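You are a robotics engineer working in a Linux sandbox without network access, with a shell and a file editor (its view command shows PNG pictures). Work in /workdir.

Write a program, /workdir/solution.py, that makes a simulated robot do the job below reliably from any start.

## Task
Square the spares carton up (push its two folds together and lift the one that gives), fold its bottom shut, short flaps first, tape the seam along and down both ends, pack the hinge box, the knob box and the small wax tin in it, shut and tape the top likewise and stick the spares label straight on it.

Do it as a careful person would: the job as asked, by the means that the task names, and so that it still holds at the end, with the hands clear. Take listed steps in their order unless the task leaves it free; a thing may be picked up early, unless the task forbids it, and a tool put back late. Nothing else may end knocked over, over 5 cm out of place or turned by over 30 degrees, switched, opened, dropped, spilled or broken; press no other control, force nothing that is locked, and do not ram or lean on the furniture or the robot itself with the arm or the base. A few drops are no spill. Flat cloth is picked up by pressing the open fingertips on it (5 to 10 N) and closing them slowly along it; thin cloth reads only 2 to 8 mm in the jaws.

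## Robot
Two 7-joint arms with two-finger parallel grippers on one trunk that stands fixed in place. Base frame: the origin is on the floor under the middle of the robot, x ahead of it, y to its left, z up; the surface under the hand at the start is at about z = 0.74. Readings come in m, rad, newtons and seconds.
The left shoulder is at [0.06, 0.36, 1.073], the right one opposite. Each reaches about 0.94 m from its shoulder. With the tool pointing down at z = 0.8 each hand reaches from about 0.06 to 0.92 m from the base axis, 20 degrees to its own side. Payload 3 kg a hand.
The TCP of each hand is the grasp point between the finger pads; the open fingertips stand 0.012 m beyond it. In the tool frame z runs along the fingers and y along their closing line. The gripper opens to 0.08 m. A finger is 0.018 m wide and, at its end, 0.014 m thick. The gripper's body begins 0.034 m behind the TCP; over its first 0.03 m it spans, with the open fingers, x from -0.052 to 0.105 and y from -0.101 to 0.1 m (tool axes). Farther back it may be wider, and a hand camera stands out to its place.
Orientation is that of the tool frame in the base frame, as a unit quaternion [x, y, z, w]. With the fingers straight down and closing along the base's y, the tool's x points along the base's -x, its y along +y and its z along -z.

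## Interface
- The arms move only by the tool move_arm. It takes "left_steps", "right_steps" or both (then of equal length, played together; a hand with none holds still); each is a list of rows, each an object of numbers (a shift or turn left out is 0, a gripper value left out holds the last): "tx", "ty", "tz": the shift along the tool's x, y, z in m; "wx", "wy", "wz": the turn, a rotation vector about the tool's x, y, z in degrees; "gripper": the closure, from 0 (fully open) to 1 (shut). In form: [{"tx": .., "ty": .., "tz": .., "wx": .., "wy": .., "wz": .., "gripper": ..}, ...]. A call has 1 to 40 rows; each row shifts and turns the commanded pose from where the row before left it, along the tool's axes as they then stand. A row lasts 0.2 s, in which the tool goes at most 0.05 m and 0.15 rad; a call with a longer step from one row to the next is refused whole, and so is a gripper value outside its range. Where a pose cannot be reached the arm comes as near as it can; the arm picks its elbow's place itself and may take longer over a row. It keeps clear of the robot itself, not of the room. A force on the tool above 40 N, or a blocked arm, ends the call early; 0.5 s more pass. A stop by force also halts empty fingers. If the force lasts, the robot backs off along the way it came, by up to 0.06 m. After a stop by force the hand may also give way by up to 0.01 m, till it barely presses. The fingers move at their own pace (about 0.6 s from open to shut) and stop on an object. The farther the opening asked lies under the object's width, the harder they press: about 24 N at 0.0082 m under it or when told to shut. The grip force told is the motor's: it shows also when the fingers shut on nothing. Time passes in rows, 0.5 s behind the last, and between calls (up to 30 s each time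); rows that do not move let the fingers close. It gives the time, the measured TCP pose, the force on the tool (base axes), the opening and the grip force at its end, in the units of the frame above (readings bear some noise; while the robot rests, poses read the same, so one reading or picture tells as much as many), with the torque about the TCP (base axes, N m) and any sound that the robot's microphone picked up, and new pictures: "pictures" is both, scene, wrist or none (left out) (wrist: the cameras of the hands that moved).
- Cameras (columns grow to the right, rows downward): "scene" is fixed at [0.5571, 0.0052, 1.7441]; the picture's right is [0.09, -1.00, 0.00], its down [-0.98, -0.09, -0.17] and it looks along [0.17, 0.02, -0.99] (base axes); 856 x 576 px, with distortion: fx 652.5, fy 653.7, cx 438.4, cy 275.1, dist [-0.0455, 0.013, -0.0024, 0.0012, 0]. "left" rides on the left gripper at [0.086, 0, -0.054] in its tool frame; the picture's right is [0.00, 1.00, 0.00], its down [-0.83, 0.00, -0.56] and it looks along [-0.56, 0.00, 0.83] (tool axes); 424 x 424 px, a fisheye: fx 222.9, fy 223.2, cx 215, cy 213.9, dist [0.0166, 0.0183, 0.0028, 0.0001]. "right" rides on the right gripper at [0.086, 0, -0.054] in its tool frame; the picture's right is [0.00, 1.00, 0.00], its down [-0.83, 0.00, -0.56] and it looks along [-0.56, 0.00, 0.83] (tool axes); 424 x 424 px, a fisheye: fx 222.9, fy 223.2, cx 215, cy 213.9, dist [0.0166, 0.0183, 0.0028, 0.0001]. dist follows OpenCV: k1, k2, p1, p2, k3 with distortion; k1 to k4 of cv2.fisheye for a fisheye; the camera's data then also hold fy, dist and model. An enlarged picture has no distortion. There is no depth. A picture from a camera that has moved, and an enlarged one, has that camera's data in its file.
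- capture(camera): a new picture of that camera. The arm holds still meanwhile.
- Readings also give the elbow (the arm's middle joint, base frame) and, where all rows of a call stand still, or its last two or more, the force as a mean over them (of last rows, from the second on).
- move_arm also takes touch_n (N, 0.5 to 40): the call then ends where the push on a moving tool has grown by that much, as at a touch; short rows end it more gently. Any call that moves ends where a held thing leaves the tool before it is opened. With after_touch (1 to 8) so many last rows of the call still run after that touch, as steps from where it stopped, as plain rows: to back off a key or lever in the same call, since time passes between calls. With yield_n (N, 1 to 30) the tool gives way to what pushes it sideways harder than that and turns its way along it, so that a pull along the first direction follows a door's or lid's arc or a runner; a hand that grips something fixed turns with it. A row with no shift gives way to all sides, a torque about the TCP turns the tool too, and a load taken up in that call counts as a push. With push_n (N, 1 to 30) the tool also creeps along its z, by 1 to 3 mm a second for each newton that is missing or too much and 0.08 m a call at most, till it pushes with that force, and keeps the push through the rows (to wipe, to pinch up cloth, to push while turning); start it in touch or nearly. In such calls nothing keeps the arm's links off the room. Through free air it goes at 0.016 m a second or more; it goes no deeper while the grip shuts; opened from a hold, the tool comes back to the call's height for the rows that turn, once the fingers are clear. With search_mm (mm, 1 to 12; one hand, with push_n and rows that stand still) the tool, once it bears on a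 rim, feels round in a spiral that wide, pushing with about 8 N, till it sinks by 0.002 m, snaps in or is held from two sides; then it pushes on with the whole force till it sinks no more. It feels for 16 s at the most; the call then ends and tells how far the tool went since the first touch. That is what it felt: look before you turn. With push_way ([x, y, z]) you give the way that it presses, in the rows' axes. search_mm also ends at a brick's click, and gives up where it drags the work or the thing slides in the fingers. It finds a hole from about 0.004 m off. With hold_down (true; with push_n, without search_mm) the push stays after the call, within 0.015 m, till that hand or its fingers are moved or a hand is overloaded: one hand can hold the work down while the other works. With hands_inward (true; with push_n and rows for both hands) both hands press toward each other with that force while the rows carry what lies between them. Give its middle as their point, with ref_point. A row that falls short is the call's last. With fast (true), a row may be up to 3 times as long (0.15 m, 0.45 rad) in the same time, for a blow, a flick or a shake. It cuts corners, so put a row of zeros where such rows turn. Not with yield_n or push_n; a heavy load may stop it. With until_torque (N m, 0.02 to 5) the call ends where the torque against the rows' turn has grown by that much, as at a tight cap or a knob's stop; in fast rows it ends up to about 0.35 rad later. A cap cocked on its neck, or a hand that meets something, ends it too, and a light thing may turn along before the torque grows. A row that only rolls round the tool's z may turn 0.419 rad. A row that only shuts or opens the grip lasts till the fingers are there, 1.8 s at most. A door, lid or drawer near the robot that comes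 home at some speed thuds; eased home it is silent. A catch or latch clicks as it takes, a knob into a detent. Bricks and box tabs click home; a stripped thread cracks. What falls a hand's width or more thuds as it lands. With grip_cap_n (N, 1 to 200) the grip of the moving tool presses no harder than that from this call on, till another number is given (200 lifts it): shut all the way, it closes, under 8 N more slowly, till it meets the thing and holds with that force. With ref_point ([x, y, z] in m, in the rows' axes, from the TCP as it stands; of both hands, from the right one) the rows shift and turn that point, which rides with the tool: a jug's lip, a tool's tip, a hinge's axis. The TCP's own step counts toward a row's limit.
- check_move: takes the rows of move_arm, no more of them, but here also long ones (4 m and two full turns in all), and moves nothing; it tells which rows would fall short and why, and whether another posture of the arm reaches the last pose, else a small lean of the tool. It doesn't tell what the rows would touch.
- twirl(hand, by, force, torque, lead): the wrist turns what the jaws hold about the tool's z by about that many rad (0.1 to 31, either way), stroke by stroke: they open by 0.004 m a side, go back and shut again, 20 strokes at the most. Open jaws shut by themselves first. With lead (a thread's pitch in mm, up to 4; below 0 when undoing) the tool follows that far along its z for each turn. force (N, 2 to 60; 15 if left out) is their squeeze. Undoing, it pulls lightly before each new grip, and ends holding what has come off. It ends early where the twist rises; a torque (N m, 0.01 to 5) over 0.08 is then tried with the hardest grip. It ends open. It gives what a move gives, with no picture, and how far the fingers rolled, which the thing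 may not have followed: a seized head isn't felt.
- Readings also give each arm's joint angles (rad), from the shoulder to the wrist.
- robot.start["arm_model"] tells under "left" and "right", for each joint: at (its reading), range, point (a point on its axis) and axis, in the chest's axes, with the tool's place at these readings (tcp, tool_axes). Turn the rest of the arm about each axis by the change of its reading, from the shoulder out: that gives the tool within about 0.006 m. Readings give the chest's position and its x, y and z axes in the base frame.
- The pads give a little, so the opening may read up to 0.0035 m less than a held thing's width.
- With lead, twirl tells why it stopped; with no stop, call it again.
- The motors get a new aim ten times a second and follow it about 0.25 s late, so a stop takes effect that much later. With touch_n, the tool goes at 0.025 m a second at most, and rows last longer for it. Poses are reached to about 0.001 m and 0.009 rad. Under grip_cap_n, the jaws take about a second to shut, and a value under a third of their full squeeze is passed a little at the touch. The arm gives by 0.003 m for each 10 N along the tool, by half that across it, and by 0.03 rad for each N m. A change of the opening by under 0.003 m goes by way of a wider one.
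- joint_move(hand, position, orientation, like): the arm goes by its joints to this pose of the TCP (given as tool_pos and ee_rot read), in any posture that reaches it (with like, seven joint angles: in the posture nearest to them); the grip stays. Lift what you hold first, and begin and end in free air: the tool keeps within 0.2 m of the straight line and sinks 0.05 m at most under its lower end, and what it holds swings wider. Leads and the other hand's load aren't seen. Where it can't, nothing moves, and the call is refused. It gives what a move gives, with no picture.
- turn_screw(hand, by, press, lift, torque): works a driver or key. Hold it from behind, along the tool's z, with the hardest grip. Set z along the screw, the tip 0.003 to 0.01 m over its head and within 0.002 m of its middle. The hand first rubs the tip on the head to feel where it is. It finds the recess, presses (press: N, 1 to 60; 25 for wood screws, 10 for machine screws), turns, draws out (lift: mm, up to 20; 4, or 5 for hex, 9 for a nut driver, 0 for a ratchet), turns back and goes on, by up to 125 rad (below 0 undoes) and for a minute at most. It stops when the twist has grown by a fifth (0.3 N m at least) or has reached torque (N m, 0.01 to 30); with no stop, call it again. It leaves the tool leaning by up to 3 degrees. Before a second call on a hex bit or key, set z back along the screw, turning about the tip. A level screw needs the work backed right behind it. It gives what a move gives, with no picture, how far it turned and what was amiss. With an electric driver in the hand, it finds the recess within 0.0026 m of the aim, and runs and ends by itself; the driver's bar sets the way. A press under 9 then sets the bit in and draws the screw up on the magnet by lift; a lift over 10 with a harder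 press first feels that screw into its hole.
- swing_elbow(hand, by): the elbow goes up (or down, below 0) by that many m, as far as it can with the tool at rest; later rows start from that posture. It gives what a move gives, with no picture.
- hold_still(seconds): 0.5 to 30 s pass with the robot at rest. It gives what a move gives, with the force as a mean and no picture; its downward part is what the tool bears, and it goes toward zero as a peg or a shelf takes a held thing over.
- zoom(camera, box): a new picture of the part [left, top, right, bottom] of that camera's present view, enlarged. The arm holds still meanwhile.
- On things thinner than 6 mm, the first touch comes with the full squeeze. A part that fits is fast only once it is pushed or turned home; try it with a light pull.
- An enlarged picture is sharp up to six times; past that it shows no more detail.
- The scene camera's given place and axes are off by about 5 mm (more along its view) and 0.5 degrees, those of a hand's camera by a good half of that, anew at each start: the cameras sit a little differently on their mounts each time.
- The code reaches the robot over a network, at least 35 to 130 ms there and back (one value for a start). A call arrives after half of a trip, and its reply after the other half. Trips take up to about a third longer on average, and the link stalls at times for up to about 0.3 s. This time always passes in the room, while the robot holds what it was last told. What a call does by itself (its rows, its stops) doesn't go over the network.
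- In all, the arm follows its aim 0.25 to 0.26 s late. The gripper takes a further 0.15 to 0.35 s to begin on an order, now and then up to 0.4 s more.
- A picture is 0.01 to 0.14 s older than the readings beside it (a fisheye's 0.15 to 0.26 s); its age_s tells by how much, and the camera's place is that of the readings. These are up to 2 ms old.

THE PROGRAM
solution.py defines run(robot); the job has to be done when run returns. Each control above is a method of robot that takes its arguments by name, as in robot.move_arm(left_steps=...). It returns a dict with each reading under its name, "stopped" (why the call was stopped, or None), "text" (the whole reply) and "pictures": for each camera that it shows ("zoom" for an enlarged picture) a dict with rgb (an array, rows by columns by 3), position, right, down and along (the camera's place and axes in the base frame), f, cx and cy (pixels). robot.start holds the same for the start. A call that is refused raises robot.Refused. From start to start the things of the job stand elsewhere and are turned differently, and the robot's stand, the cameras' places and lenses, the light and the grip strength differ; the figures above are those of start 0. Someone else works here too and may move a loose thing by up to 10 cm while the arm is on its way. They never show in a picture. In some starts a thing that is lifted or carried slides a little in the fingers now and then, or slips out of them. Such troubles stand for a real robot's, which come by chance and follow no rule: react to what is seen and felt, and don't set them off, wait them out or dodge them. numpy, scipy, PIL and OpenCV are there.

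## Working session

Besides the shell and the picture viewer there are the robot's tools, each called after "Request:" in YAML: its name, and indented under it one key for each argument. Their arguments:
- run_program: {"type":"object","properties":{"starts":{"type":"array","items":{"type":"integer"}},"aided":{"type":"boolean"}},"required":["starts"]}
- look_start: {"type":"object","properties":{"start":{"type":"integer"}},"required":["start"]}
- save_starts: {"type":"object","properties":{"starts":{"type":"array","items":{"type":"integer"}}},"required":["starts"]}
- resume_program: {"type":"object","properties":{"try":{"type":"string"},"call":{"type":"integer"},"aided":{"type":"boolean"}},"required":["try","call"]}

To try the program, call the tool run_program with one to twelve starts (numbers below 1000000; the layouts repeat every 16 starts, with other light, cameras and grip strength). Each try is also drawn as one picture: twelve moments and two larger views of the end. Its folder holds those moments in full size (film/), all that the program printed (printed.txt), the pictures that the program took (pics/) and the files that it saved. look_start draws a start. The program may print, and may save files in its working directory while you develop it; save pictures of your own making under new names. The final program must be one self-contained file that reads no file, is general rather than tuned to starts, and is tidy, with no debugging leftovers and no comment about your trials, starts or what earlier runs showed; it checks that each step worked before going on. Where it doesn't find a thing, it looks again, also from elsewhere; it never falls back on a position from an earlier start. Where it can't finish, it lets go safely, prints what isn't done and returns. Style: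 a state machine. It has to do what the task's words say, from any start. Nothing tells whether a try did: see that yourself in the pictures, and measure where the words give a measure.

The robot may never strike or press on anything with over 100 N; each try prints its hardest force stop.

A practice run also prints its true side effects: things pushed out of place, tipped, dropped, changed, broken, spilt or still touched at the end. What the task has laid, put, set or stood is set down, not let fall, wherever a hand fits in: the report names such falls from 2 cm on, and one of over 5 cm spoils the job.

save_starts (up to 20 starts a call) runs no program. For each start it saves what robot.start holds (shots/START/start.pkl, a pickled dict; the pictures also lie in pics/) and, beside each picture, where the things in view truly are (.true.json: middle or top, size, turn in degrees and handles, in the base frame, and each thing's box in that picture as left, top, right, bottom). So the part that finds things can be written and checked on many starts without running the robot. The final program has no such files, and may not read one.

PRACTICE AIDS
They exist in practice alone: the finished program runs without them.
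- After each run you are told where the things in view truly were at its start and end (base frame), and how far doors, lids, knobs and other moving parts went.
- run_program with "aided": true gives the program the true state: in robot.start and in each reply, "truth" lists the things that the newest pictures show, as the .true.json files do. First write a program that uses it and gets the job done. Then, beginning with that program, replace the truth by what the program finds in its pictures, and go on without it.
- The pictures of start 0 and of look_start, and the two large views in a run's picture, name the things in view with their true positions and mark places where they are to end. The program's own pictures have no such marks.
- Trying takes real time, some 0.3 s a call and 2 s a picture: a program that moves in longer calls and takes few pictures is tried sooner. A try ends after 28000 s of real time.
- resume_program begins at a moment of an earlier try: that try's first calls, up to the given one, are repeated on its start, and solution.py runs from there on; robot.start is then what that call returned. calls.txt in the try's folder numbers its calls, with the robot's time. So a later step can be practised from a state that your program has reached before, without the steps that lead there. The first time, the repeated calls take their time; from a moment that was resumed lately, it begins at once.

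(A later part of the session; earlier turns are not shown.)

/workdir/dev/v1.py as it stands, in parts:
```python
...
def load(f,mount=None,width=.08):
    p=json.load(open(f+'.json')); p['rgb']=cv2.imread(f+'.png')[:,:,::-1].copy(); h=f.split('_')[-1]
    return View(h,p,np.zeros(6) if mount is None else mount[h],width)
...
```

```bash
cd /workdir; sed -n 440,870p src/p3.py
```

```text
        if min(side * self.arms.force(hand)[1] for hand, side in SIDE.items()) < 8:
            self.both([at_folds(0.012)], step=0.008)
            raise Setback("the fingers missed the folds")
        self.both([at_folds(-0.0125, 0.03)], step=0.004)
        self.both([on_folds(flat, *row) for row in (
            (-0.03, 11, 6, 0.007, 5, 12), (-0.03, 15, 13, 0.005, 10, 20), (-0.03, 21, 21, 0.004, 16, 28),
            (-0.03, 28, 28, 0.003, 22, 35), (-0.03, 36, 35, 0.002, 28, 40), (-0.03, 45, 43, 0.002, 33, 44),
            (-0.03, 54, 50, 0.002, 38, 45), (-0.03, 68, 67, 0.002, 45, 45))], step=0.014)
        self.both([on_folds(flat, -0.04, 50, 52, 0.001, 35, 45), on_folds(flat, -0.06, 35, 50, 0.001, 28, 45)], step=0.014)
        left, right = on_folds(flat, -0.09, 5, 50, 0.001, 22, 45)
        self.both([on_folds(flat, -0.08, 20, 50, 0.001, 24, 45), (left, right)], step=0.014)
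        self.arms.move(right=shifted(right, [0, -0.06, -0.01]), step=0.008)
        self.arms.move(left=shifted(left, [0, 0.03, 0]), step=0.008)
        self.both([(pose([0.6, self.places[FLAT][1] + 0.26, 1.02], down(45)),
                    pose([0.6, self.places[FLAT][1] - 0.3, 1.05], down(-45)))])
        if not self.sees_tube():
            raise Setback("the carton did not open")
        return self.stand_up

    def sees_tube(self):
        """Looks whether the flat carton has opened into a tube."""
        x, y, yaw, _ = self.places[FLAT]
        self.prospect = Carton("lying", x, y - 0.03, yaw, shear=55)
        with suppress(Setback):
            self.inspect()
        if self.carton and self.carton.shear < 30:
            self.carton = None
        return self.carton is not None

    def stand_up(self):
        """Pinches the upper bottom flap and tips the tube away from the robot, so that it stands bottom up."""
        tube = self.carton
        height = 2 * HALF_WIDTH * sin(tube.shear) + 1.5 * BOARD
        hinge, pivot = np.array([-0.051, -HALF_WIDTH * cos(tube.shear), height]), np.array([0.13, 0, 0])
        start = np.array([tube.x, tube.y, tube.yaw])
        end = np.array([STATION_X - 0.133 - height / 2, self.station_y, 0])

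        def tipped(angle):
            rotation = rot(Y, angle / 2 - 45) @ down(90)
            spot = pivot + rot(Y, angle) @ (hinge - pivot) - 0.062 * rotation[:, 2]
            return standing(*(start + (end - start) * angle / 90)) @ pose(spot, rotation)

        pinch = standing(*start) @ pose(hinge + [-0.052, 0, 0.003], rot(Y, -45) @ down(90))
        self.stand_by("left")
        self.arms.move(right=[shifted(pinch, [-0.06, 0, 0.08]), shifted(pinch, [-0.06, 0, 0])], width=0.056)
        self.arms.move(right=pinch, step=0.015)
        if not 0.0015 < self.arms.grip("right", 0) < 0.012:
            self.arms.grip("right", 0.056)
            self.arms.move(right=shifted(pinch, [-0.06, 0, 0]), step=0.015)
            raise Setback("the fingers missed the flap")
        self.prospect = Carton("inverted", STATION_X + 0.025, self.station_y + 0.02, -95, shear=tube.shear, back=-8)
        self.arms.move(right=[tipped(angle) for angle in (0, 10, 20, 30, 45, 60, 75, 90)], step=0.025)
        self.arms.grip("right", 0.04)
        self.inspect()
        if self.carton.posture != "inverted":
            raise Setback("the tube did not stand up")
        self.tick_off("square the carton up")
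        return self.fold_short_flaps

    def fold_short_flaps(self):
        """Folds both short flaps in at once, well past level; that also pulls the tube square."""
        carton = self.carton

        def hands(fold, radius, off=0.0):
            squared = np.interp(fold, (0, 10, 20, 32, 45, 60, 75), (0, 0.1, 0.35, 0.6, 0.83, 0.93, 1))
            shear = carton.shear + squared * (90 - carton.shear)
            return [on_short_flap(carton, side, shear, fold, radius, off) for side in (1, -1)]

        ready = hands(0, 0.055, 0.02)
        self.both([[raised(hand, 0.05) for hand in ready], ready], width=OPEN)
        self.prospect = replace(carton, shear=88, ends=(67, 67))
        self.both([hands(*row) for row in ((0, 0.055), (10, 0.055), (20, 0.055), (32, 0.055), (45, 0.055), (60, 0.053),
                                           (75, 0.05), (90, 0.048), (105, 0.048), (118, 0.05))], step=0.007)
        self.both([hands(105, 0.048), hands(90, 0.048), hands(70, 0.048), [raised(hand, 0.06) for hand in hands(70, 0.048)]],
                  step=0.012)
        self.inspect()
        if abs(self.carton.shear - 90) > 10 or min(self.carton.ends) < 40:
            raise Setback("the short flaps did not stay folded")
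        return self.turn_lengthwise

    def swivel(self, y, yaw):
        """Slides and turns the standing carton to a place by its front flap."""
        for _ in range(3):
            carton = self.carton
            start, end = np.array([carton.x, carton.y, carton.yaw]), np.array([STATION_X, y, yaw])
            if np.linalg.norm(end[:2] - start[:2]) < 0.02 and abs(end[2] - start[2]) < 6:
                return
            hinge = pose([0, -HALF_WIDTH - BOARD / 2, carton.long_hinge], rot(X, -max(carton.front, 0)))
            pinch = hinge @ pose([0, 0, 0.065], down(180))
            way = [standing(*(start + share * (end - start))) @ pinch for share in np.linspace(0, 1, 8)]
            self.stand_by("left")
            self.arms.move(right=backed(way[0], 0.06), width=0.045)
            self.arms.move(right=way[0], step=0.015)
            if not 0.0015 < self.arms.grip("right", 0) < 0.012:
                raise Setback("the fingers missed the flap")
            self.prospect = replace(carton, x=STATION_X, y=y, yaw=yaw)
            self.arms.move(right=way, step=0.02, turn=0.1)
            self.arms.grip("right", 0.04)
            self.inspect()
        raise Setback("the carton will not turn")

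    def turn_lengthwise(self):
        """Turns the seam to point away from the robot, the way that the tape will run."""
        self.swivel(min(self.station_y, max(self.station_y - 0.05, 0)), 0)
        return self.spread_back_flap if self.carton.back > -18 else self.fold_front_flap

    def spread_back_flap(self):
        """Bends the back flap outward to make room for a hand, while the other hand steadies the carton."""
        carton = self.carton

        def hands(back, front, back_off=0.0, front_off=0.0):
            return (on_long_flap(carton, 1, back, 0.066, 12, back_off, inside=True),
                    on_long_flap(carton, -1, front, 0.045, 8, front_off, inside=True))

        ready = hands(max(carton.back, 0), max(carton.front, 0), 0.008, 0.012)
        self.both([[raised(hand, 0.06) for hand in ready], ready], width=0.04)
        self.prospect = replace(carton, front=-2, back=-29)
        self.both([hands(*row) for row in ((0, 2), (-15, -5), (-30, -6), (-45, -6), (-65, -5))], step=0.012)
        self.both([hands(-65, 0, 0.04, 0.008)], step=0.012)
        self.inspect()
        if self.carton.back > -15:
            raise Setback("the back flap did not stay spread")
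        return self.pack if self.unpacked and carton.posture == "upright" else self.fold_front_flap

    def fold_front_flap(self):
        """Holds the short flaps down till the front flap lies over them, then creases that flap flat."""
        carton, arms = self.carton, self.arms

        def holder(height, y=0.02):
            return carton.frame @ touching([0, y, carton.short_hinge + BOARD + height], down(-90))

        def edge(*folds, radius=0.078):
            return [on_front_edge(carton, max(fold, carton.front), radius) for fold in folds]

        self.prospect = replace(carton, shear=90, front=40, ends=(85, 85))
        if carton.front < 12:
            self.both([(holder(0.09), *edge(-90, radius=0.13)), (holder(0.045), *edge(-90, radius=0.095))],
                      width={"left": OPEN, "right": 0.04})
            arms.move(right=edge(-90, radius=0.09) + edge(-90), step=0.006)
            arms.move(left=holder(-0.002), step=0.012)
            arms.move(right=edge(12, 24, 36), step=0.008)
            arms.move(left=[holder(0.02, 0.028), holder(0.06, 0.06), holder(0.1, 0.14)], step=0.015)
        else:
            arms.move(right=[backed(*edge(0), 0.07), backed(*edge(0), 0.015)], width=0.04)
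            arms.move(right=edge(0, 36), step=0.008)
        arms.move(right=edge(48, 60, 74, 87), step=0.008)
        arms.move(right=[*edge(74, 60, 45), backed(*edge(40), 0.04)], step=0.02)
        self.inspect()
        if self.carton.front < 30:
            raise Setback("the front flap did not stay folded")
        return self.fold_back_flap

    def fold_back_flap(self):
        """Folds the back flap flat while the other hand has the front flap down and keeps the carton from sliding."""
        carton, arms, width = self.carton, self.arms, 0.056

        def corner(*folds):
            return [on_front_corner(carton, fold, width) for fold in folds]

        def pusher(*rows):
            return [on_long_flap(carton, 1, fold, radius, 40, off) for fold, radius, off in rows]

        ready = (*pusher((carton.back, 0.07, 0.015)), *corner(carton.front - 15))
        self.both([[raised(hand, 0.07) for hand in ready], ready], width={"left": 0.04, "right": width})
        arms.move(right=corner(50, 70, 94), step=0.008)
        arms.rest("right")
        if arms.force("right")[2] < 3:
            raise Setback("the finger missed the front flap")
        self.prospect = replace(carton, shear=90, front=48, back=44, ends=(88, 88))
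        rising = [(fold, 0.068, 0) for fold in np.linspace(carton.back, max(carton.back, 55), 5)]
        if arms.move(left=pusher(*rising, (70, 0.062, -0.001), (80, 0.057, -0.002), (90, 0.054, -0.003)), touch_n=18):
            raise Setback("the back flap is jammed")
        arms.grip("right", width + 0.008)
        arms.move(left=pusher((70, 0.06, 0), (45, 0.065, 0.01), (20, 0.1, 0.02)),
                  right=[*corner(70, 40), raised(*corner(30), 0.05)], step=0.02)
        self.inspect()
        if min(self.carton.front, self.carton.back) < 34:
            raise Setback("the long flaps did not stay folded")
        return self.hold_shut

    def hold_shut(self):
        """Comes down astride the seam with the left hand, closing its fingers as the flaps sink."""
        carton, radius = self.carton, 0.066

        def astride(height):
            return carton.frame @ touching([-0.035, 0, carton.top + height], rot(Y, -20) @ down(0), across=FINGER_HALF_WIDTH)

        def width(fold):
            return 2 * (HALF_WIDTH - radius * sin(fold) + BOARD * cos(fold))

        self.arms.move(left=[astride(0.11), astride(0.067)], width=width(40))
        for fold in (44, 54, 66, 80):
            self.arms.move(left=astride(radius * cos(fold)), step=0.005, width=width(fold))
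        self.arms.press("left", astride(-0.005), 17)
        if abs(self.arms.at("left")[2, 3] - astride(0)[2, 3]) > 0.008 or self.arms.force("left")[2] < 8:
            raise Setback("the flaps are not shut under the fingers")
        self.tick_off(f"fold the {self.face} shut")
        return self.fetch_gun

    def gun(self, x, height, slope, y=0.0):
        return with_gun(self.carton, self.roller, x, height, slope, y)

    def roller_place(self):
        """Where the roller is, from the middle of the seam."""
        gun = np.linalg.inv(self.carton.frame) @ self.arms.at("right") @ np.linalg.inv(GUN_GRASP)
        return carry(gun, self.roller) - self.carton.top * Z

    def over_gun_place(self):
        return pose([0.6, self.places[GUN][1] + 0.06, 1.03], down(0))

    def put_gun_back(self):
        """Lifts the gun clear of the carton, if it is at work there, and lays it where it was."""
        hand = self.arms.at("right")
        if hand[2, 2] > -0.5:
            x, _, height = self.roller_place()
            clear = shifted(hand, [0.02 * np.sign(x) * (height < 0), 0, 0])
            self.arms.move(right=[clear, raised(clear, max(0.055 - height, 0)), self.gun(max(x, -0.04), 0.07, 45, -0.16)],
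                           step=0.03, turn=0.1)
            self.arms.move(right=self.over_gun_place(), step=0.03, turn=0.1)
        self.set_down("right", self.places[GUN])

    def fetch_gun(self):
        """Takes up the tape gun and feels with its roller for the carton's top and its far wall."""
        arms, gun = self.arms, self.gun
        self.roller = GUN_ROLLER
        self.pick_up("right", GUN, lambda place: standing(*place) @ GUN_GRASP, 0.022)
        arms.move(right=[aloft(arms.at("right"), 0.97), self.over_gun_place(), gun(0.145, 0.06, 45, -0.2),
                         gun(0.13, 0.05, 92), gun(0.09, 0.035, 92)], step=0.03, turn=0.1)
        if not arms.move(right=gun(0.09, -0.015, 92), step=0.002, touch_n=2):
            raise Setback("the roller does not reach the carton's top")
        self.roller = self.roller + (self.roller_place()[2] - ROLLER_RADIUS) * X
        arms.move(right=[gun(0.09, 0.03, 92), gun(0.15, 0.03, 92), gun(0.145, -TAPE_END, 92)], step=0.02)
        if not arms.move(right=gun(0.1, -TAPE_END, 92), step=0.002, touch_n=2):
            raise Setback("the roller does not reach the carton's far wall")
        self.roller = self.roller - (self.roller_place()[0] - HALF_LENGTH - BOARD - ROLLER_RADIUS) * Y
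        if np.linalg.norm(self.roller - GUN_ROLLER) > 0.02:
            raise Setback("the gun has shifted in the fingers")
        return self.run_tape

    def run_tape(self):
        """Rolls the gun up the far wall, along the seam and down the near wall, and tips it to cut the tape."""
        carton, arms, gun = self.carton, self.arms, self.gun

        def beside_seam(height):
            return carton.frame @ touching([0, 0.06, carton.top + height], rot(X, -42) @ down(-90), across=FINGER_HALF_WIDTH)

        def roll(step, *way):
            """Rolls along a way and listens for the tape, which has to run all the time without tearing."""
            arms.sounds = ""
            arms.move(right=[gun(*spot) for spot in way], step=step)
            if "snap" in arms.sounds or "rip" not in arms.sounds:
                flaws.append(way)

        flaws = []
        arms.move(right=[gun(0.117, -TAPE_END, 92), gun(0.117, -0.042, 92)], step=0.003)
        roll(0.005, (0.117, -0.004, 92))
        roll(0.005, (0.114, 0.004, 92), (0.11, 0.0085, 92), (0.106, 0.0105, 92), (0.1, 0.0095, 92), (0.092, 0.0075, 92),
             (0.06, 0.007, 85))
        lifted = shifted(arms.aim["left"], [-0.01, 0, 0.05])
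        arms.move(left=[lifted, pose(lifted[:3, 3] + [-0.02, 0.04, 0], down(-45)), shifted(beside_seam(0.05), [-0.04, 0.03, 0]),
                        beside_seam(0.02)])
        arms.press("left", beside_seam(-0.004), 16)
        roll(0.012, (-0.02, 0.004, 55), (-0.1, 0.001, 22))
        roll(0.004, (-0.115, 0.001, 22), (-0.124, 0, 22), (-0.13, -0.004, 22), (-0.13, -0.009, 22), (-0.124, -0.013, 22),
             (-0.117, -0.016, 22), (-0.117, -0.022, 22))
        roll(0.005, (-0.117, -TAPE_END, 22))
        arms.sounds = ""
        for slope in (40, 50, 56, 62, 70):
            if "snap" not in arms.sounds and arms.force("right")[2] < 8:
                arms.move(right=gun(-0.118 - 0.00045 * max(slope - 50, 0), -TAPE_END, slope), step=0.008)
        cut = "snap" in arms.sounds
        self.prospect = replace(carton, front=90, back=90, ends=(90, 90))
        arms.move(right=shifted(arms.aim["right"], [-0.04, 0, 0]), step=0.008)
        arms.move(right=gun(-0.16, 0.06, 55), left=shifted(arms.aim["left"], [0, 0.04, 0.1]))
        self.put_gun_back()
        views = self.inspect()
        if flaws or not cut:
            raise Setback("the tape did not run in one piece")
        if min(self.carton.front, self.carton.back) < 75 or self.carton.taped(views) < 0.95:
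            raise Setback("the tape does not cover the seam")
        self.tick_off(f"tape the {self.face}")
        return self.fetch_label if self.face == "top" else self.turn_over

    def turn_over(self):
        """Squeezes the carton between both hands, lifts it and rolls it over onto its taped bottom."""
        carton, middle = self.carton, 0.075
        grip = carton.top - middle + 0.002

        def hands(*args):
            return on_long_walls(carton, *args)

        self.both([[carton.frame @ pose([0, 0.17 * side, 0.3], down(-90 * side)) for side in (1, -1)],
                   hands(0.22, -180, -38, 0.04), hands(grip, -180, -38, 0.02)], width=OPEN)
        self.both([hands(grip, -180, -38, -0.005)], step=0.005)
        self.both([hands(grip + 0.03, -180, -38, -0.005)], step=0.01)
        self.both([hands(0.2, -180, 0, -0.0045)], step=0.02, turn=0.08)
        self.both([hands(0.2, roll, 0, -0.0045) for roll in (-135, -90, -45, 0)], turn=0.12)
        self.both([hands(middle + 0.03, 0, 24, -0.0045)], step=0.02, turn=0.08)
        self.both([hands(middle - 0.005, 0, 24, -0.0045)], touch_n=3)
        apart = [shifted(self.arms.at(hand), [0, 0.03 * side, 0.005]) for hand, side in SIDE.items()]
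        self.both([apart], step=0.008)
        self.both([[raised(hand, 0.1) for hand in apart],
                   [carton.frame @ pose([0, 0.22 * side, 0.3], down(70 * side)) for side in (1, -1)]])
        self.inspect()
        if self.carton.posture != "upright":
            raise Setback("the carton did not turn over")
        return self.spread_back_flap

    def pack(self):
        """Puts the next item on the carton's floor: the boxes go to the two ends and the tin between them."""
        item, carton, arms = self.unpacked[0], self.carton, self.arms
        x, roll, lowest = {HINGES: (0, 25, 0.036), KNOBS: (0.005, -7, 0.046), TIN: (0.003, 3, 0.03)}[item]
        self.stand_by("right")
        self.pick_up("left", item, lambda place: self.grasp_for("left", item, place, 10), item.size[1])
        arms.move(left=[aloft(arms.at("left"), TABLE + 0.26), in_carton(carton, x, 0.26, roll), in_carton(carton, x, 0.2, roll)],
                  step=0.03)
        arms.move(left=in_carton(carton, x, lowest, roll), touch_n=4)
        if arms.at("left")[2, 3] > TABLE + lowest + 0.05:
            raise Setback(f"the {item.name} does not go in")
        self.release("left")
        self.unpacked.remove(item)
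        if item is not TIN:
            self.push_to_end(0 if item is HINGES else 24)
        arms.move(left=[raised(arms.at("left"), 0.02), in_carton(carton, 0, 0.21, 0)], step=0.02)
        self.inspect()
        if self.unpacked:
            return self.pack
        self.tick_off("pack the carton")
        return self.turn_crosswise

    def push_to_end(self, roll):
        """Gets the shut fingers down beside the box just packed and opens them in the middle of the carton."""
        carton, arms = self.carton, self.arms
        arms.move(left=[raised(arms.at("left"), 0.03), in_carton(carton, 0, 0.078, roll)], step=0.012)
        arms.grip("left", 0)
        if arms.move(left=in_carton(carton, 0, 0.04, roll), touch_n=6) and arms.at("left")[2, 3] > TABLE + 0.048:
            return
        if not arms.move(left=in_carton(carton, 0, 0.04, 0), touch_n=10):
            arms.grip("left", OPEN)
            arms.grip("left", 0.05)

    def turn_crosswise(self):
        """Turns the carton so that each hand has a short flap before it."""
        if abs(self.carton.yaw + 90) > 20:
            self.swivel(self.station_y, -90)
        return self.fold_short_flaps

    def fetch_label(self):
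        """Scoops up the end of the label that stands out of its feeder, pinches it and draws the label off."""
        def hand(place, x, height, width=0.05):
            return pinching(standing(*place[:2], place[2] + 90, TABLE + FEEDER_HEIGHT), x, height, 60, width)

        self.stand_by("left")
        place = self.close_in("right", LABEL, lambda place: backed(hand(place, -0.05, 0), 0.13), 0.05)
        self.arms.move(right=[hand(place, -0.075, height) for height in (0.03, -0.014)], step=0.012)
        self.arms.move(right=[hand(place, -0.049, -0.014), hand(place, -0.039, 0.014)], step=0.006)
        for width in (0.036, 0.022, 0.008, 0):
            self.arms.move(right=hand(place, -0.039, 0.014, width), width=width)
        self.arms.move(right=hand(place, -0.06, 0.06, 0), step=0.012)
        if LABEL.fit(self.views(right=hand(place, -0.09, 0.16, 0)), place)[1] > 0.6:
            raise Setback("the label stayed in its feeder")
        return self.stick_label

    def stick_label(self):
        """Lays the label along the front flap, its far end first, and presses it on from there."""
        carton, arms = self.carton, self.arms
        frame = carton.frame @ pose([-0.007, -HALF_WIDTH / 2, carton.top])
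        arms.move(right=[pinching(frame, -0.002, height, 45) for height in (0.16, 0.1)], step=0.03)
        arms.move(right=[pinching(frame, x, height, 45) for x, height in (
            (-0.002, 0.076), (-0.008, 0.07), (-0.022, 0.048), (-0.032, 0.02))], step=0.006)
        for width in (0.012, 0.024):
            arms.move(right=pinching(frame, -0.032, 0.02, 45, width), width=width)
        arms.move(right=pinching(frame, -0.06, 0.016, 45, 0.024), step=0.004)
        arms.move(right=pinching(frame, -0.09, 0.016, 45, 0.024), step=0.006)
        arms.move(right=pinching(frame, -0.11, 0.06, 45, 0.024), step=0.012)
        return self.press_label

    def press_label(self):
        carton, arms = self.carton, self.arms
        frame = carton.frame @ pose([0, -HALF_WIDTH / 2, carton.top])

        def dab(x, height):
            return frame @ touching([x, 0, height], down(0))

        arms.move(right=[dab(-0.03, 0.08), dab(0.048, 0.03)], width=0.03)
        for x in np.linspace(0.048, -0.048, 7):
            arms.move(right=[dab(x, 0.012), dab(x, -0.004)], step=0.006)
            arms.move(right=dab(x, 0.012), step=0.01)
        views = self.inspect()
        middle = carry(self.carton.frame, [0, -HALF_WIDTH / 2, self.carton.top])
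        place, score = LABEL.fit(views, [*middle[:2], self.carton.yaw - 90, middle[2] - FEEDER_HEIGHT])
        if score < 0.4 or abs(wrap(place[2] - self.carton.yaw + 90)) > 8:
            raise Setback("the label is not seen to sit straight")
        self.tick_off("stick the label on")
        self.stand_by(*SIDE)
        return None

    def take_stock(self):
        """After a setback: finds the loose things again, sees how far the carton has got and goes on from there."""
        if self.station_y is None:
            return self.survey
        self.find([GUN, *self.unpacked])
        if self.carton:
            self.inspect()
        elif not self.sees_tube():
            self.find([FLAT])
            return self.clear_space
        carton = self.carton
        if carton.posture == "lying":
            return self.stand_up
        self.tick_off("square the carton up")
        if self.is_done(f"tape the {self.face}"):
            return self.fetch_label if self.face == "top" else self.turn_over
        if carton.front > 34:
            return self.hold_shut if carton.back > 34 else self.fold_back_flap
        if carton.front > 12:
            return self.fold_front_flap
        if self.face == "top" and self.unpacked:
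            return self.pack if carton.back < -15 else self.spread_back_flap
        return self.turn_lengthwise if min(carton.ends) > 40 else self.turn_crosswise


def run(robot):
    Job(robot).run()
```

```bash
cd /workdir; cat dev/harness.py dev/b.py dev/tp.py dev/lg.py; ls runs | tail -20; nproc
```

```text
# ---- development harness
import pickle as _pk, base64 as _b64
_RESUMES = []
_STOP = ()
_PEEK = ()
_log = open("log.txt", "w", buffering=1)
np.set_printoptions(precision=3, suppress=True, linewidth=200)
_THINGS = {t.name: t for t in (*ITEMS, GUN, LABEL, FLAT)}


def _brief(ts):
    T = {t["name"].replace("spares carton ", ""): t for t in ts}
    o = ""
    if "inside" in T: o += f"in{np.array(T['inside']['top'])} y{T['inside']['yaw']:.0f}"
    for k, t in T.items():
        if "now" in t and (abs(t["now"]) > 3.5 or "wall" in k) and k not in ("back wall", "right wall"): o += f" {''.join(w[0] for w in k.split())}{t['now']:.0f}"
    for k in _WATCH:
        if k in T: o += f" {k[-4:]}{np.array(T[k]['centre'])} y{T[k]['yaw']:.0f} t{T[k]['tilt']}"
    return o


_WATCH = []


class _Proxy:
    state = None

    def __init__(s, robot):
        s.r, s.start, s.Refused, s.n, s.last, s.truth, s.joints = robot, robot.start, robot.Refused, 0, robot.start, [], []

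    def __getattr__(s, name):
        def call(**kw):
            import sys
            f, chain = sys._getframe(1), []
            while f and f.f_code.co_name != "step":
                if f.f_code.co_name not in ("play", "move", "both"): chain.append(f"{f.f_code.co_name}:{f.f_lineno}")
                f = f.f_back
            s.n += 1
            peek = name == 'move_arm' and s.state in _PEEK and 'pictures' not in kw
            if peek: kw['pictures'] = 'scene'
            r = s.last = getattr(s.r, name)(**kw)
            o = f"  {s.n} t{r['time']:.0f} {'<'.join(chain[:3])}"
            for h in SIDE:
                if h + "_steps" in kw:
                    o += f" {h[0].upper()}{np.array(r[h + '_tool_pos'])} f{np.round(r[h + '_ft_force'], 1)} w{r[h + '_grip_width'] * 1000:.1f}"
            for h in SIDE:
                if len(kw.get(h + "_steps", [])) == 1 and r[h + "_grip_force"] > 5: o += f" g{r[h + '_grip_force']:.0f}"
            if name == "joint_move": o += f" JM {np.round(kw['like'], 1)} -> {np.round(r[kw['hand'] + '_joint angles'], 1)}"
            if r.get("heard"): o += " HEARD " + str(r["heard"])[:60]
            if r["stopped"]: o += " TOUCH" + r["stopped"][14:18] if "as much" in r["stopped"] else " STOP " + r["stopped"][11:100]
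            for k in r:
                if k not in s.start and k not in ("heard", "stopped", "text", "pictures", "truth") and not any(w in k for w in ("mean", "allow", "stops so", "stopped in")): o += f" [{k[:90]}: {str(r[k])[:40]}]"
            s.joints.append((s.n, r["time"], {k: r[k] for k in r if "joint angles" in k or "elbow" in k or "tool_pos" in k or "ee_rot" in k or "moment" in k}))
            _pk.dump(s.joints, open("joints.pkl", "wb"))
            if kw.get("pictures") and r.get("truth"):
                s.truth.append((s.n, r["truth"])); _pk.dump(s.truth, open("truth.pkl", "wb"))
            print(o, file=_log)
            if peek: print('    T ' + _brief(r.get('truth') or []), file=_log)
            return r
        return call


def _enc(v):
    if isinstance(v, Thing): return ("T", v.name)
    if isinstance(v, Carton): return ("C", v.posture, [float(x) for x in v.numbers()])
    if isinstance(v, dict): return ("D", [(_enc(k), _enc(x)) for k, x in v.items()])
    if isinstance(v, np.ndarray): return ("A", v.tolist())
    if isinstance(v, (list, tuple)): return ("L" if isinstance(v, list) else "U", [_enc(x) for x in v])
    return ("V", float(v) if isinstance(v, np.floating) else v)


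def _dec(v):
    k = v[0]
    if k == "T": return _THINGS[v[1]]
    if k == "C": return Carton(v[1], 0, 0, 0).adjusted(v[2])
    if k == "D": return {_dec(a): _dec(b) for a, b in v[1]}
    if k == "A": return np.array(v[1])
    if k in "LU": return (list if k == "L" else tuple)(_dec(x) for x in v[1])
    return v[1]


_fit = fit
def fit(views, colour, model, guess, *a, **k):
    n, sc = _fit(views, colour, model, guess, *a, **k)
    if sc > 0.45: print(f"    fit {colour} {n[:8]} score {sc:.2f} from {np.array(guess[:3])}", file=_log)
    return n, sc


class _Dev(Job):
    begun = False

    def step(s, state):
        p = s.arms.robot
        name = state.__name__
        if name in _STOP and s.begun: return None
        s.begun = name != 'survey' or s.begun
        p.state = name
        print(f"STATE {name} after call {p.n} t{p.last['time']:.0f} {s.carton.posture if s.carton else ''}", file=_log)
        d = {k: v for k, v in s.__dict__.items() if k not in ("arms", "begun") and not callable(v)}
        with open("states.txt", "a") as f: print(repr((p.n, name, _enc(d), _enc(s.arms.aim), _enc(s.arms.load))), file=f)
        try:
            return state()
        except Exception as e:
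            print(f"SETBACK {name}: {e!r}", file=_log)
            raise


def run(robot):
    p = _Proxy(robot)
    job = _Dev(p)
    if _RESUMES:
        def far(e):
            aim = _dec(e[1][3])
            return sum(np.linalg.norm(aim[h][:3, 3] - robot.start[h + "_tool_pos"]) for h in SIDE) + 0.001 * abs(e[0] - robot.start["time"])
        p.n, name, d, aim, load = min(_RESUMES, key=far)[1]
        job.__dict__.update(_dec(d)); job.arms.aim, job.arms.load = _dec(aim), _dec(load)
        first = getattr(job, name)
        def survey():
            del job.survey
            return first
        job.survey = survey
    job.run()
# b.py [final | RUN:CALL[:state] ...] [stop=STATE,..] [peek=STATE,..] [extra=file] : build solution.py
import sys,glob,subprocess,ast,re
a=[x for x in sys.argv[1:] if '=' not in x]; o=dict(x.split('=') for x in sys.argv[1:] if '=' in x)
s=''.join(open(f'/workdir/src/p{i}.py').read()+('\n' if i<3 else '') for i in (1,2,3))
if a[:1]!=['final']:
    h=open('/workdir/dev/harness.py').read(); R=[]
    for spec in a:
        run,call,*st=spec.split(':')
        rows=[ast.literal_eval(l) for l in open(f'/workdir/runs/{run}/states.txt')]
        r=list([r for r in rows if r[0]==int(call)][-1])
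        if st: r[1]=st[0]
        t=float(re.search(rf'after call {call} t(\d+)',open(f'/workdir/runs/{run}/log.txt').read())[1])
        R.append((t,tuple(r))); print('resume',run,r[:2],t)
    h=h.replace('_RESUMES = []','_RESUMES = '+repr(R))
    for k in ('stop','peek'):
        if k in o: h=h.replace(f'_{k.upper()} = ()',f'_{k.upper()} = {o[k].split(",")!r}')
    if 'extra' in o: h+=open('/workdir/dev/'+o['extra']).read()
    s+=h
open('/workdir/solution.py','w').write(s); subprocess.run(['python3','/workdir/dev/chk.py'])
# tp.py RUN [k..] : compact taping passes (roller position from the right hand's pose)
import sys,re,pickle,ast
exec(open('/workdir/src/p1.py').read()+open('/workdir/src/p2.py').read()+open('/workdir/src/p3.py').read())
run=sys.argv[1]; d=f'/workdir/runs/{run}'; J={n:r for n,t,r in pickle.load(open(d+'/joints.pkl','rb'))}
rows=list(map(ast.literal_eval,open(d+'/states.txt'))); L={int(m[1]):l for l in open(d+'/log.txt') if (m:=re.match(r'  (\d+) t',l))}; k=0
for i,r in enumerate(rows):
    if r[1]!='run_tape': continue
    k+=1
    if sys.argv[2:] and str(k) not in sys.argv[2:]: continue
    D=dict((a[1],b) for a,b in r[2][1]); c=D['carton']; c=Carton(c[1],0,0,0).adjusted(c[2]); ro=np.array(D['roller'][1])
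    o=f'#{k} @{r[0]} {c.posture[:3]} x{c.x:.3f} roller{np.round((ro-GUN_ROLLER)*1000,1)[:2]}:'
    for n in range(r[0]-2,rows[i+1][0] if i+1<len(rows) else max(L)):
        l=L[n]
        if 'set_down' in l and n>r[0]: break
        h=re.search(r'HEARD ([a-z, ]*)',l); h=h[1].replace('rip','r').replace('snap','S').replace(', ','').strip() if h else ''
        if ' R[' in l:
            j=J[n]; H=pose(j['right_tool_pos'],Rotation.from_quat(j['right_ee_rot']).as_matrix()); p=(carry(np.linalg.inv(c.frame)@H@np.linalg.inv(GUN_GRASP),ro)-c.top*Z)*1000
            f=re.search(r' R\[.*?\] f\[(.*?)\] w([\d.]+)',l); F=[float(x) for x in f[1].split()]
            o+=f' ({p[0]:.0f},{p[2]:.0f})F{F[0]:.0f},{F[2]:.0f}w{f[2][1:]}{h}'
        elif h: o+=' L:'+h
    print(o)
# lg.py RUN from to  | lg.py RUN s (summary)
import sys,re
L=open(f'/workdir/runs/{sys.argv[1]}/log.txt').read().splitlines(); n=0
def c(l):
    l=re.sub(r' \[stop(s so|ped in).*','',l); l=re.sub(r'(:\d+)?<(tape_seam|pack|run|swivel|turn_lengthwise):\d+','',l)
    l=re.sub(r' \[(left|right) joints allow.*?\]\]','',l); l=re.sub(r'\[ +','[',l); l=re.sub(r' +\]',']',l); l=re.sub(r' +',' ',l); l=re.sub(r'(?<![0-9])0\.(?=\d)','.',l)
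    l=re.sub(r'STOP stopped in row (\d+) \((.)\w+ hand\): the force on the tool changed by as much',r'TOUCH\2\1',l); l=l.replace('STOP stopped in ','STOP ')
    l=re.sub(r'(rest|grip|views|press):\d+<',r'\1<',l); l=re.sub(r'<(clear_space|table_views):\d+','',l); return l.strip()
for l in L:
    m=re.match(r'  (\d+) t',l)
    if m: n=int(m[1])
    if sys.argv[2]=='s':
        if l.startswith('STATE'): print(l.split()[1]+'@'+l.split()[4],end=' ')
        elif 'SETBACK' in l or ('STOP' in l and 'as much' not in l) or 'outside' in l: print('\n  ',c(l)[:230])
    elif sys.argv[2]=='f':
        if 'fit '+(sys.argv[3] if sys.argv[3:] else '') in l: print(n,c(l))
    elif int(sys.argv[2])<=n<=int(sys.argv[3]) and 'rest:' not in l.split('<')[0]+'' or (int(sys.argv[2])<=n<=int(sys.argv[3]) and 'views' not in l): print(c(l)[:200])
print()
036_start213
036_start219
037_start200
038_start219
039_start200
039_start209
039_start213
039_start219
040_start200
040_start208
040_start213
040_start219
041_start208
041_start213
041_start219
042_start226
042_start228
042_start230
042_start231
042_start234
2
```

```bash
cd /workdir; for s in 226 228 231 234; do echo == $s; python3 dev/tp.py 042_start$s; done; for r in 041_start208 041_start213 041_start219; do echo == $r; python3 dev/lg.py $r s; done
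```

```text
== 226
#1 @120 inv x0.637 roller[-0.1 -0.5]: (89,12)F-1,-0w1.9r (145,-56)F0,-4w1.9S (126,-57)F1,-4w1.9 (120,-42)F2,-5w2.1r (119,-4)F4,-4w2.1r (56,13)F0,4w1.7rrr (-102,4)F0,1w2.7rrrrr (-122,-22)F-4,-3w2.4r (-122,-54)F-4,-4w2.4r (-122,-54)F-2,-4w2.4 (-122,-53)F-4,-4w2.3S (-162,-53)F-0,-4w2.2 (-159,60)F-0,-4w2.1 (-40,70)F-1,-4w1.8 (136,105)F-0,-4w1.8
#2 @265 upr x0.641 roller[-0.5 -0. ]: (88,12)F-0,-1w1.9r (145,-53)F0,-4w1.9S (126,-91)F-0,-3w1.9r (122,-46)F5,-6w2.3rSr (121,-5)F4,-4w2.3rr (68,7)F6,-1w7.7r (-99,1)F-0,1w3.8rrrrr (-115,-19)F-2,4w6.3rr (-115,-51)F-1,5w0.6r (-155,-52)F0,3w0.8r (-163,58)F0,-4w1.9r (-37,74)F-1,-4w1.9S (131,185)F0,-3w1.8
#3 @312 upr x0.574 roller[2.7 0.1]: (89,12)F1,-1w2.0r (146,-55)F-0,-4w2.0S (125,-57)F2,-4w2.0 (116,-42)F1,-4w2.0r (116,-4)F-1,-4w2.0 (59,12)F0,6w2.0Srr (-100,4)F1,1w2.9rrrrr (-123,-28)F-4,-4w3.2r (-123,-62)F-5,-4w3.2rSr (-121,-58)F0,-4w3.2 (-124,-56)F-9,-1w3.3S (-156,-55)F-1,-4w2.4 (-160,61)F0,-4w1.8 (-42,70)F1,-4w1.8 (201,185)F0,-5w1.8
#4 @360 upr x0.564 roller[2.7 0.1]: (89,12)F-1,-4w1.5r (146,-55)F1,-4w1.5S (125,-56)F2,-4w2.3 (117,-42)F1,-4w2.3r (116,-3)F1,-4w2.3 (59,12)F1,7w1.8Srrr (-100,2)F0,0w3.1rrrrr (-123,-25)F-5,-4w3.1r (-123,-58)F-4,-4w3.1rSr (-121,-56)F-3,-5w3.0r (-122,-56)F-7,-1w3.1S (-159,-55)F0,-4w2.5 (-158,60)F-1,-3w1.9 (-42,69)F-1,-4w1.9 (210,185)F-1,-4w1.9
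#5 @409 upr x0.557 roller[2.6 0.5]: (90,12)F-1,-4w2.0 (145,-56)F0,-4w2.0 (125,-57)F1,-5w2.0 (118,-41)F1,-5w2.0r (117,-4)F0,-4w2.0 (59,12)F1,5w2.1Srrr (-100,3)F1,-1w2.9rrrrr (-115,-15)F0,4w5.3r (-112,-44)F-1,7w9.8r (-159,-57)F0,-4w5.0S (-159,64)F-0,-4w2.1 (-43,67)F-1,-4w2.1 (215,187)F0,-4w1.9
== 228
#1 @126 inv x0.641 roller[ 0.5 -0.2]: (89,12)F1,-1w1.8r (145,-57)F0,-4w1.8S (126,-56)F1,-4w1.8 (120,-42)F3,-4w1.8r (120,-2)F3,-3w1.8rr (57,13)F1,4w1.8rrr (-99,7)F1,2w2.3rrrr (-126,-25)F-9,-4w2.3r (-126,-59)F-9,-3w2.3 (-125,-56)F-5,-4w2.3 (-127,-56)F-6,-3w2.3S (-160,-53)F0,-4w2.0 (-160,62)F-1,-4w1.7 (-40,69)F0,-4w1.7 (134,106)F0,-3w1.7
#2 @174 inv x0.637 roller[2.  3.1]: (92,12)F0,-2w1.9r (149,-56)F0,-3w1.9S (125,-57)F1,-4w1.9 (116,-41)F0,-4w1.9 (118,-4)F0,-4w1.9 (60,7)F2,-3w1.9r (-98,2)F-0,2w3.3rrrr (-113,-13)F-1,6w5.0rr (-111,-44)F-2,9w9.3 (-151,-45)F1,7w9.5 (-162,57)F1,-4w2.1Sthud (-40,73)F0,-4w2.1 (122,106)F0,-5w2.1
== 231
#1 @113 inv x0.637 roller[-0.1  2.1]: (93,12)F0,-3w1.9r (145,-57)F-0,-4w1.9S (125,-57)F2,-5w1.9 (120,-41)F4,-4w2.0r (119,-4)F4,-4w2.0r (58,13)F1,6w1.8rrr (-101,4)F-1,-1w3.1rrrrr (-124,-25)F-6,-4w2.7rr (-124,-58)F-5,-3w2.9r (-122,-54)F-1,-5w2.9 (-122,-55)F-10,1w2.8S (-157,-56)F0,-3w2.5 (-161,60)F0,-4w2.0 (-38,70)F1,-4w2.0 (151,107)F-0,-4w1.7
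#2 @256 upr x0.642 roller[-2.   0.9]: (91,12)F0,-1w2.1r (147,-57)F1,-4w2.1S (125,-58)F1,-4w2.1 (121,-41)F4,-6w2.3rSr (120,-4)F4,-4w2.3r (65,10)F6,0w7.8r (-102,4)F1,-1w3.2rrr (-117,-14)F0,3w5.3rr (-116,-46)F-2,5w0.3 (-156,-46)F1,3w9.9r (-165,62)F1,-4w2.0r (-36,73)F-0,-5w2.0S (134,186)F0,-4w2.0
#3 @303 upr x0.599 roller[-0.3  1.1]: (88,12)F0,-1w1.9 (148,-58)F-1,-5w1.9 (125,-57)F2,-5w1.9 (116,-43)F1,-5w1.9r (115,-2)F-1,-4w1.9 (63,12)F2,8w1.9Srrr (-99,2)F0,-1w3.0rrrrr (-114,-17)F-1,5w5.5r (-111,-46)F-1,8w9.8r (-158,-58)F-1,-4w4.6S (-161,60)F-0,-4w2.1 (-37,72)F0,-5w2.1 (177,186)F0,-4w1.6
#4 @349 upr x0.588 roller[0.4 0.9]: (91,12)F1,-2w2.0r (145,-57)F0,-5w2.0S (125,-57)F2,-4w2.0 (115,-41)F0,-4w2.2rSr (116,-5)F-0,-4w1.9 (61,12)F1,5w1.9Srrr (-100,3)F0,1w3.3rrrrr (-124,-16)F-22,12w4.1r (-121,-42)F-23,17w7.9 (-159,-54)F0,-4w4.1S (-158,59)F0,-4w2.0 (-42,69)F0,-4w2.0 (186,188)F0,-4w1.8
#5 @396 upr x0.602 roller[-2.1  0.9]: (89,12)F1,-1w1.8r (146,-55)F0,-4w1.8S (125,-58)F1,-4w1.8 (117,-42)F1,-4w1.8r (116,-4)F1,-4w1.8 (59,12)F-0,3w1.8Srr (-101,5)F0,-1w3.0rrrrr (-124,-27)F-5,-4w3.2rr (-124,-61)F-4,-4w3.2rSr (-122,-57)F-1,-4w3.4 (-121,-54)F-9,2w3.9S (-154,-54)F0,-4w3.9 (-159,59)F1,-4w2.1 (-42,70)F0,-4w2.1 (126,186)F0,-5w1.8
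== 234
#1 @110 inv x0.641 roller[-1.2  1.9]: (91,12)F0,-1w1.7r (147,-56)F-1,-5w1.7S (125,-57)F0,-4w1.7 (120,-41)F3,-3w1.7r (119,-4)F4,-5w1.7r (60,9)F1,-4w1.7r (-99,3)F0,0w2.9rrrr (-116,-14)F-2,7w5.1rrr (-113,-43)F-2,10w9.1 (-153,-44)F1,9w9.2r (-162,59)F0,-3w1.9 (-42,69)F-1,-3w1.9S (134,108)F-0,-4w1.9
#2 @156 inv x0.580 roller[-1.   1.7]: (90,12)F-0,-1w1.9 (149,-56)F1,-6w1.9 (125,-57)F-0,-4w1.9 (115,-42)F0,-4w1.9 (116,-3)F-1,-4w1.9 (61,6)F-0,-4w1.9r (-99,3)F0,1w3.2rrr (-114,-15)F-0,6w5.0rrr (-113,-45)F-1,9w9.1 (-152,-45)F2,8w9.2r (-163,59)F0,-4w2.2rSthudthud (-37,72)F-0,-4w2.2 (167,107)F0,-3w2.2
== 041_start208
survey@0 clear_space@6 clear_space@17 clear_space@28 clear_space@39 clear_space@50 place_flat@50 square_up@58 stand_up@72 fold_short_flaps@82 turn_lengthwise@87 spread_back_flap@96 fold_front_flap@101 fold_back_flap@110 tape_seam@117 
   201 t414 go R[.467 .033 1.054] f[-.6 -.5 6.1] w36.2 STOP row 3 (right hand): the force on the tool passed its limit at 47 N (the readings are from

   SETBACK tape_seam: Setback('the arm stopped in row 3 (right hand): the force on the tool passed its limit at 47 N (the readings are from after the stop); the commanded pose is now the measured one')
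take_stock@211 spread_back_flap@215 
   216 t461 spread_back_flap:1105 L[.636 .099 .954] f[-.3 -.4 -1.2] w40.0 R[.637 -.024 .937] f[1.5 .5 2.7] w40.0 STOP row 10 (right hand): the force on the tool passed its limit at 40 N (the readings are fro

   SETBACK spread_back_flap: Setback('the arm stopped in row 10 (right hand): the force on the tool passed its limit at 40 N (the readings are from after the stop); the commanded pose is now the measured one')
take_stock@218 spread_back_flap@222 
   223 t482 spread_back_flap:1105 L[.638 .099 .955] f[.8 -.1 -1.2] w40.0 R[.639 -.025 .937] f[-.6 .6 2.5] w39.7 STOP row 9 (right hand): the force on the tool passed its limit at 40 N (the readings are from

   SETBACK spread_back_flap: Setback('the arm stopped in row 9 (right hand): the force on the tool passed its limit at 40 N (the readings are from after the stop); the commanded pose is now the measured one')

== 041_start213
survey@0 clear_space@6 clear_space@17 clear_space@26 
   SETBACK clear_space: Setback('the hinge box is out of reach')
take_stock@31 clear_space@40 clear_space@50 clear_space@61 clear_space@72 place_flat@72 square_up@81 stand_up@95 fold_short_flaps@104 turn_lengthwise@109 spread_back_flap@118 fold_front_flap@123 fold_back_flap@133 tape_seam@140 
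   SETBACK tape_seam: Setback('the left hand fell short of its aim')
take_stock@233 spread_back_flap@237 
   238 t522 spread_back_flap:1105 L[.638 .066 .957] f[1.1 .6 -1.7] w39.7 R[.641 -.058 .937] f[-.7 .4 4.3] w39.8 STOP row 10 (right hand): the force on the tool passed its limit at 40 N (the readings are fro

   SETBACK spread_back_flap: Setback('the arm stopped in row 10 (right hand): the force on the tool passed its limit at 40 N (the readings are from after the stop); the commanded pose is now the measured one')
take_stock@240 spread_back_flap@244 
   245 t543 spread_back_flap:1105 L[.639 .068 .953] f[.8 .4 -.7] w39.7 R[.644 -.056 .937] f[-.4 -.8 2.9] w39.7 STOP row 9 (right hand): the force on the tool passed its limit at 40 N (the readings are from

   SETBACK spread_back_flap: Setback('the arm stopped in row 9 (right hand): the force on the tool passed its limit at 40 N (the readings are from after the stop); the commanded pose is now the measured one')

== 041_start219
survey@0 clear_space@6 clear_space@17 place_flat@17 square_up@25 stand_up@38 fold_short_flaps@47 turn_lengthwise@52 spread_back_flap@61 fold_front_flap@66 fold_back_flap@75 
   80 t194 fold_back_flap:1159 L[.637 -.019 .945] f[.9 2. 3.6] w39.8 R[.638 -.121 .918] f[1.8 -2.4 4.1] w56.5 STOP row 2 (right hand): the held thing left the tool; the commanded pose is now the measured

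   SETBACK fold_back_flap: Setback('the arm stopped in row 2 (right hand): the held thing left the tool; the commanded pose is now the measured one')
take_stock@82 tape_seam@87 
   SETBACK tape_seam: Setback('the left hand fell short of its aim')
take_stock@180 turn_over@184 spread_back_flap@195 pack@200 pack@219 pack@235 turn_crosswise@248 fold_short_flaps@257 turn_lengthwise@262 fold_front_flap@270 fold_back_flap@279 tape_seam@286 
   370 t796 go R[.478 -.053 .977] f[-1.2 -2.1 6.5] w35.7 HEARD rip STOP row 4 (right hand): the force on the tool passed its limit at 44 N (the readings are from

   SETBACK tape_seam: Setback('the arm stopped in row 4 (right hand): the force on the tool passed its limit at 44 N (the readings are from after the stop); the commanded pose is now the measured one')
```

```bash
cd /workdir; cat > dev/lh.py <<'E'
import sys,pickle,numpy as np
J=pickle.load(open(f'/workdir/runs/{sys.argv[1]}/joints.pkl','rb'))
for n,t,r in J:
    if int(sys.argv[2])<=n<=int(sys.argv[3]): print(n,np.round(np.array(r['left_tool_pos'])*1000,1),np.round(r['left_moment'],2),end=' | ')
print()
E
python3 dev/lg.py 042_start226 s; python3 dev/lg.py 042_start226 250 276; python3 dev/lh.py 042_start226 250 272;  python3 dev/lh.py 042_start226 298 316; grep -n "hold_down\|push_n\|push_way" dev/*.py | cut -c1-170 | head -20
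```

```text
survey@0 clear_space@6 clear_space@18 clear_space@29 place_flat@29 square_up@38 stand_up@53 fold_short_flaps@62 turn_lengthwise@68 spread_back_flap@78 fold_front_flap@83 fold_back_flap@93 hold_shut@101 fetch_gun@109 run_tape@120 turn_over@143 spread_back_flap@154 pack@159 pack@178 pack@194 turn_crosswise@207 fold_short_flaps@215 turn_lengthwise@220 fold_front_flap@228 fold_back_flap@238 hold_shut@246 fetch_gun@254 run_tape@265 
   SETBACK run_tape: Setback('the tape did not run in one piece')
take_stock@289 hold_shut@293 fetch_gun@301 run_tape@312 
   SETBACK run_tape: Setback('the tape did not run in one piece')
take_stock@337 hold_shut@341 fetch_gun@349 run_tape@360 
   SETBACK run_tape: Setback('the tape did not run in one piece')
take_stock@386 hold_shut@390 fetch_gun@398 run_tape@409 
   SETBACK run_tape: Setback('the tape did not run in one piece')

250 t634 hold_shut:1206 L[.61 .065 .889] f[.1 -.7 4.] w42.5
251 t636 hold_shut:1206 L[.61 .066 .874] f[-1. .4 5.8] w31.4
252 t637 press<hold_shut:1207 L[.611 .065 .86] f[-1.9 .2 8.2] w30.7
253 t638 rest<press<hold_shut:1207 L[.611 .065 .86] f[-1. .3 9.1] w30.7
254 t640 press<hold_shut:1207 L[.611 .065 .859] f[-3.1 1.5 15.8] w30.7
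STATE fetch_gun after call 254 t640 upright
255 t643 views<close_in:775<pick_up:832 R[.667 -.348 .888] f[.9 -.3 -.4] w80.2
fit red [.648 -.315 96.14 .74] score .67 from [.65 -.315 95.185]
257 t646 pick_up:834<fetch_gun:1239 R[.669 -.349 .804] f[1.1 -.2 .2] w43.9
258 t648 pick_up:835<fetch_gun:1239 R[.667 -.348 .769] f[-.4 0. .4] w43.9
259 t650 grip<pick_up:837<fetch_gun:1239 R[.667 -.348 .77] f[.9 .4 -.4] w21.9 g25
260 t652 pick_up:842<fetch_gun:1239 R[.668 -.349 .829] f[-.1 0. -3.8] w21.9
261 t661 fetch_gun:1240 R[.698 -.111 1.055] f[-.4 -.3 -5.1] w21.9
262 t664 fetch_gun:1240 R[.768 .068 1.056] f[-.9 -.6 -4.1] w21.9
263 t667 fetch_gun:1242 R[.769 .068 1.032] f[-.5 1. -.7] w21.9 HEARD rip TOUCH 15
264 t670 fetch_gun:1245 R[.825 .067 .967] f[.2 .7 -3.7] w21.9 HEARD snap [right hand out of reach, approached as far as the arm can: row 10 (row 10: joint 5 at its end (1 is]
265 t672 fetch_gun:1246 R[.819 .063 .925] f[-.5 1.3 -2.8] w21.9 HEARD rip TOUCH 4 (
STATE run_tape after call 265 t672 upright
266 t677 run_tape:1268 R[.8 .065 .975] f[4.7 .6 -5.5] w22.3 HEARD rip, snap, rip
267 t680 roll:1263<run_tape:1269 R[.799 .065 1.015] f[3.5 .9 -3.7] w22.3 HEARD rip, rip
268 t684 roll:1263<run_tape:1270 R[.722 .064 1.03] f[5.8 -.7 -.9] w27.7 HEARD rip
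269 t689 run_tape:1273 L[.639 .126 .878] f[.9 -.2 -.1] w31.5
270 t690 press<run_tape:1275 L[.642 .129 .861] f[-2.3 .6 10.2] w31.5
271 t692 rest<press<run_tape:1275 L[.642 .129 .861] f[-2.7 1. 10.8] w31.5
272 t692 press<run_tape:1275 L[.642 .129 .86] f[-4.2 2.1 20.2] w31.5
273 t699 roll:1263<run_tape:1276 R[.39 .062 .942] f[-.1 0. .7] w23.8 HEARD rip, rip, rip, rip, rip
274 t703 roll:1263<run_tape:1277 R[.373 .062 .921] f[-1.5 .8 3.9] w26.3 HEARD rip, rip
275 t706 roll:1263<run_tape:1279 R[.372 .062 .887] f[-.6 .4 4.6] w30.6 HEARD rip
276 t708 run_tape:1286 R[.333 .062 .886] f[.4 .5 3.] w30.8 HEARD rip

250 [610.1  65.  888.9] [-0.01  0.04  0.01] | 251 [610.4  65.5 874.1] [0.03 0.05 0.  ] | 252 [610.6  64.6 859.6] [0.03 0.08 0.04] | 253 [610.6  64.6 859.6] [0.07 0.06 0.01] | 254 [610.6  64.6 859.1] [0.16 0.12 0.07] | 255 [610.6  64.5 859. ] [ 0.14  0.11 -0.03] | 256 [610.6  64.5 859. ] [0.1  0.1  0.01] | 257 [610.7  64.5 859. ] [0.12 0.1  0.  ] | 258 [610.7  64.5 858.9] [0.11 0.1  0.03] | 259 [610.7  64.6 858.9] [0.11 0.11 0.03] | 260 [610.7  64.6 858.9] [0.12 0.12 0.  ] | 261 [610.9  64.6 858.8] [0.12 0.09 0.  ] | 262 [610.9  64.6 858.8] [ 0.08  0.08 -0.02] | 263 [610.8  64.5 859.4] [0.09 0.07 0.04] | 264 [610.6  64.6 860.3] [ 0.02  0.05 -0.03] | 265 [610.2  64.5 862.9] [-0.03  0.01 -0.03] | 266 [610.2  64.4 862.8] [-0.01  0.02  0.  ] | 267 [610.2  64.3 862.8] [ 0.03  0.05 -0.01] | 268 [609.6  63.8 862.5] [0.03 0.07 0.02] | 269 [639.1 125.6 877.7] [ 0.05 -0.03  0.03] | 270 [642.  128.6 860.6] [-0.02  0.04 -0.03] | 271 [642.  128.6 860.6] [0.01 0.05 0.01] | 272 [642.  128.7 860.4] [-0.03  0.12 -0.03] | 
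298 [543.1  62.8 870.7] [ 0.04 -0.03  0.  ] | 299 [543.8  62.9 862. ] [-0.03  0.07  0.04] | 300 [543.8  62.9 862. ] [-0.07  0.08  0.  ] | 301 [543.8  62.9 862. ] [-0.09  0.09  0.01] | 302 [543.9  62.9 861.9] [ 0.03  0.05 -0.05] | 303 [543.9  62.9 861.9] [0.   0.09 0.05] | 304 [543.9  62.9 861.9] [0.01 0.11 0.  ] | 305 [543.9  62.8 861.9] [-0.02  0.06 -0.02] | 306 [543.9  62.8 861.9] [-0.03  0.09  0.02] | 307 [543.9  62.8 861.8] [ 0.    0.11 -0.05] | 308 [543.9  62.7 861.8] [-0.02  0.05 -0.02] | 309 [543.9  62.6 861.7] [-0.01  0.11  0.05] | 310 [543.8  62.2 862.4] [-0.04  0.03 -0.01] | 311 [543.9  62.6 862.4] [-0.01  0.04  0.01] | 312 [543.8  62.6 862.5] [-0.05 -0.01 -0.02] | 313 [544.   62.6 862.5] [-0.01 -0.01  0.03] | 314 [543.9  62.5 862.6] [-0.03 -0.01 -0.05] | 315 [543.8  62.6 862.6] [ 0.01  0.05 -0.01] | 316 [574.5 124.7 878.6] [-0.03  0.    0.02] | 
dev/lib.py:74:            if r['stopped'] or 'push_n' in kw or 'yield_n' in kw:
```

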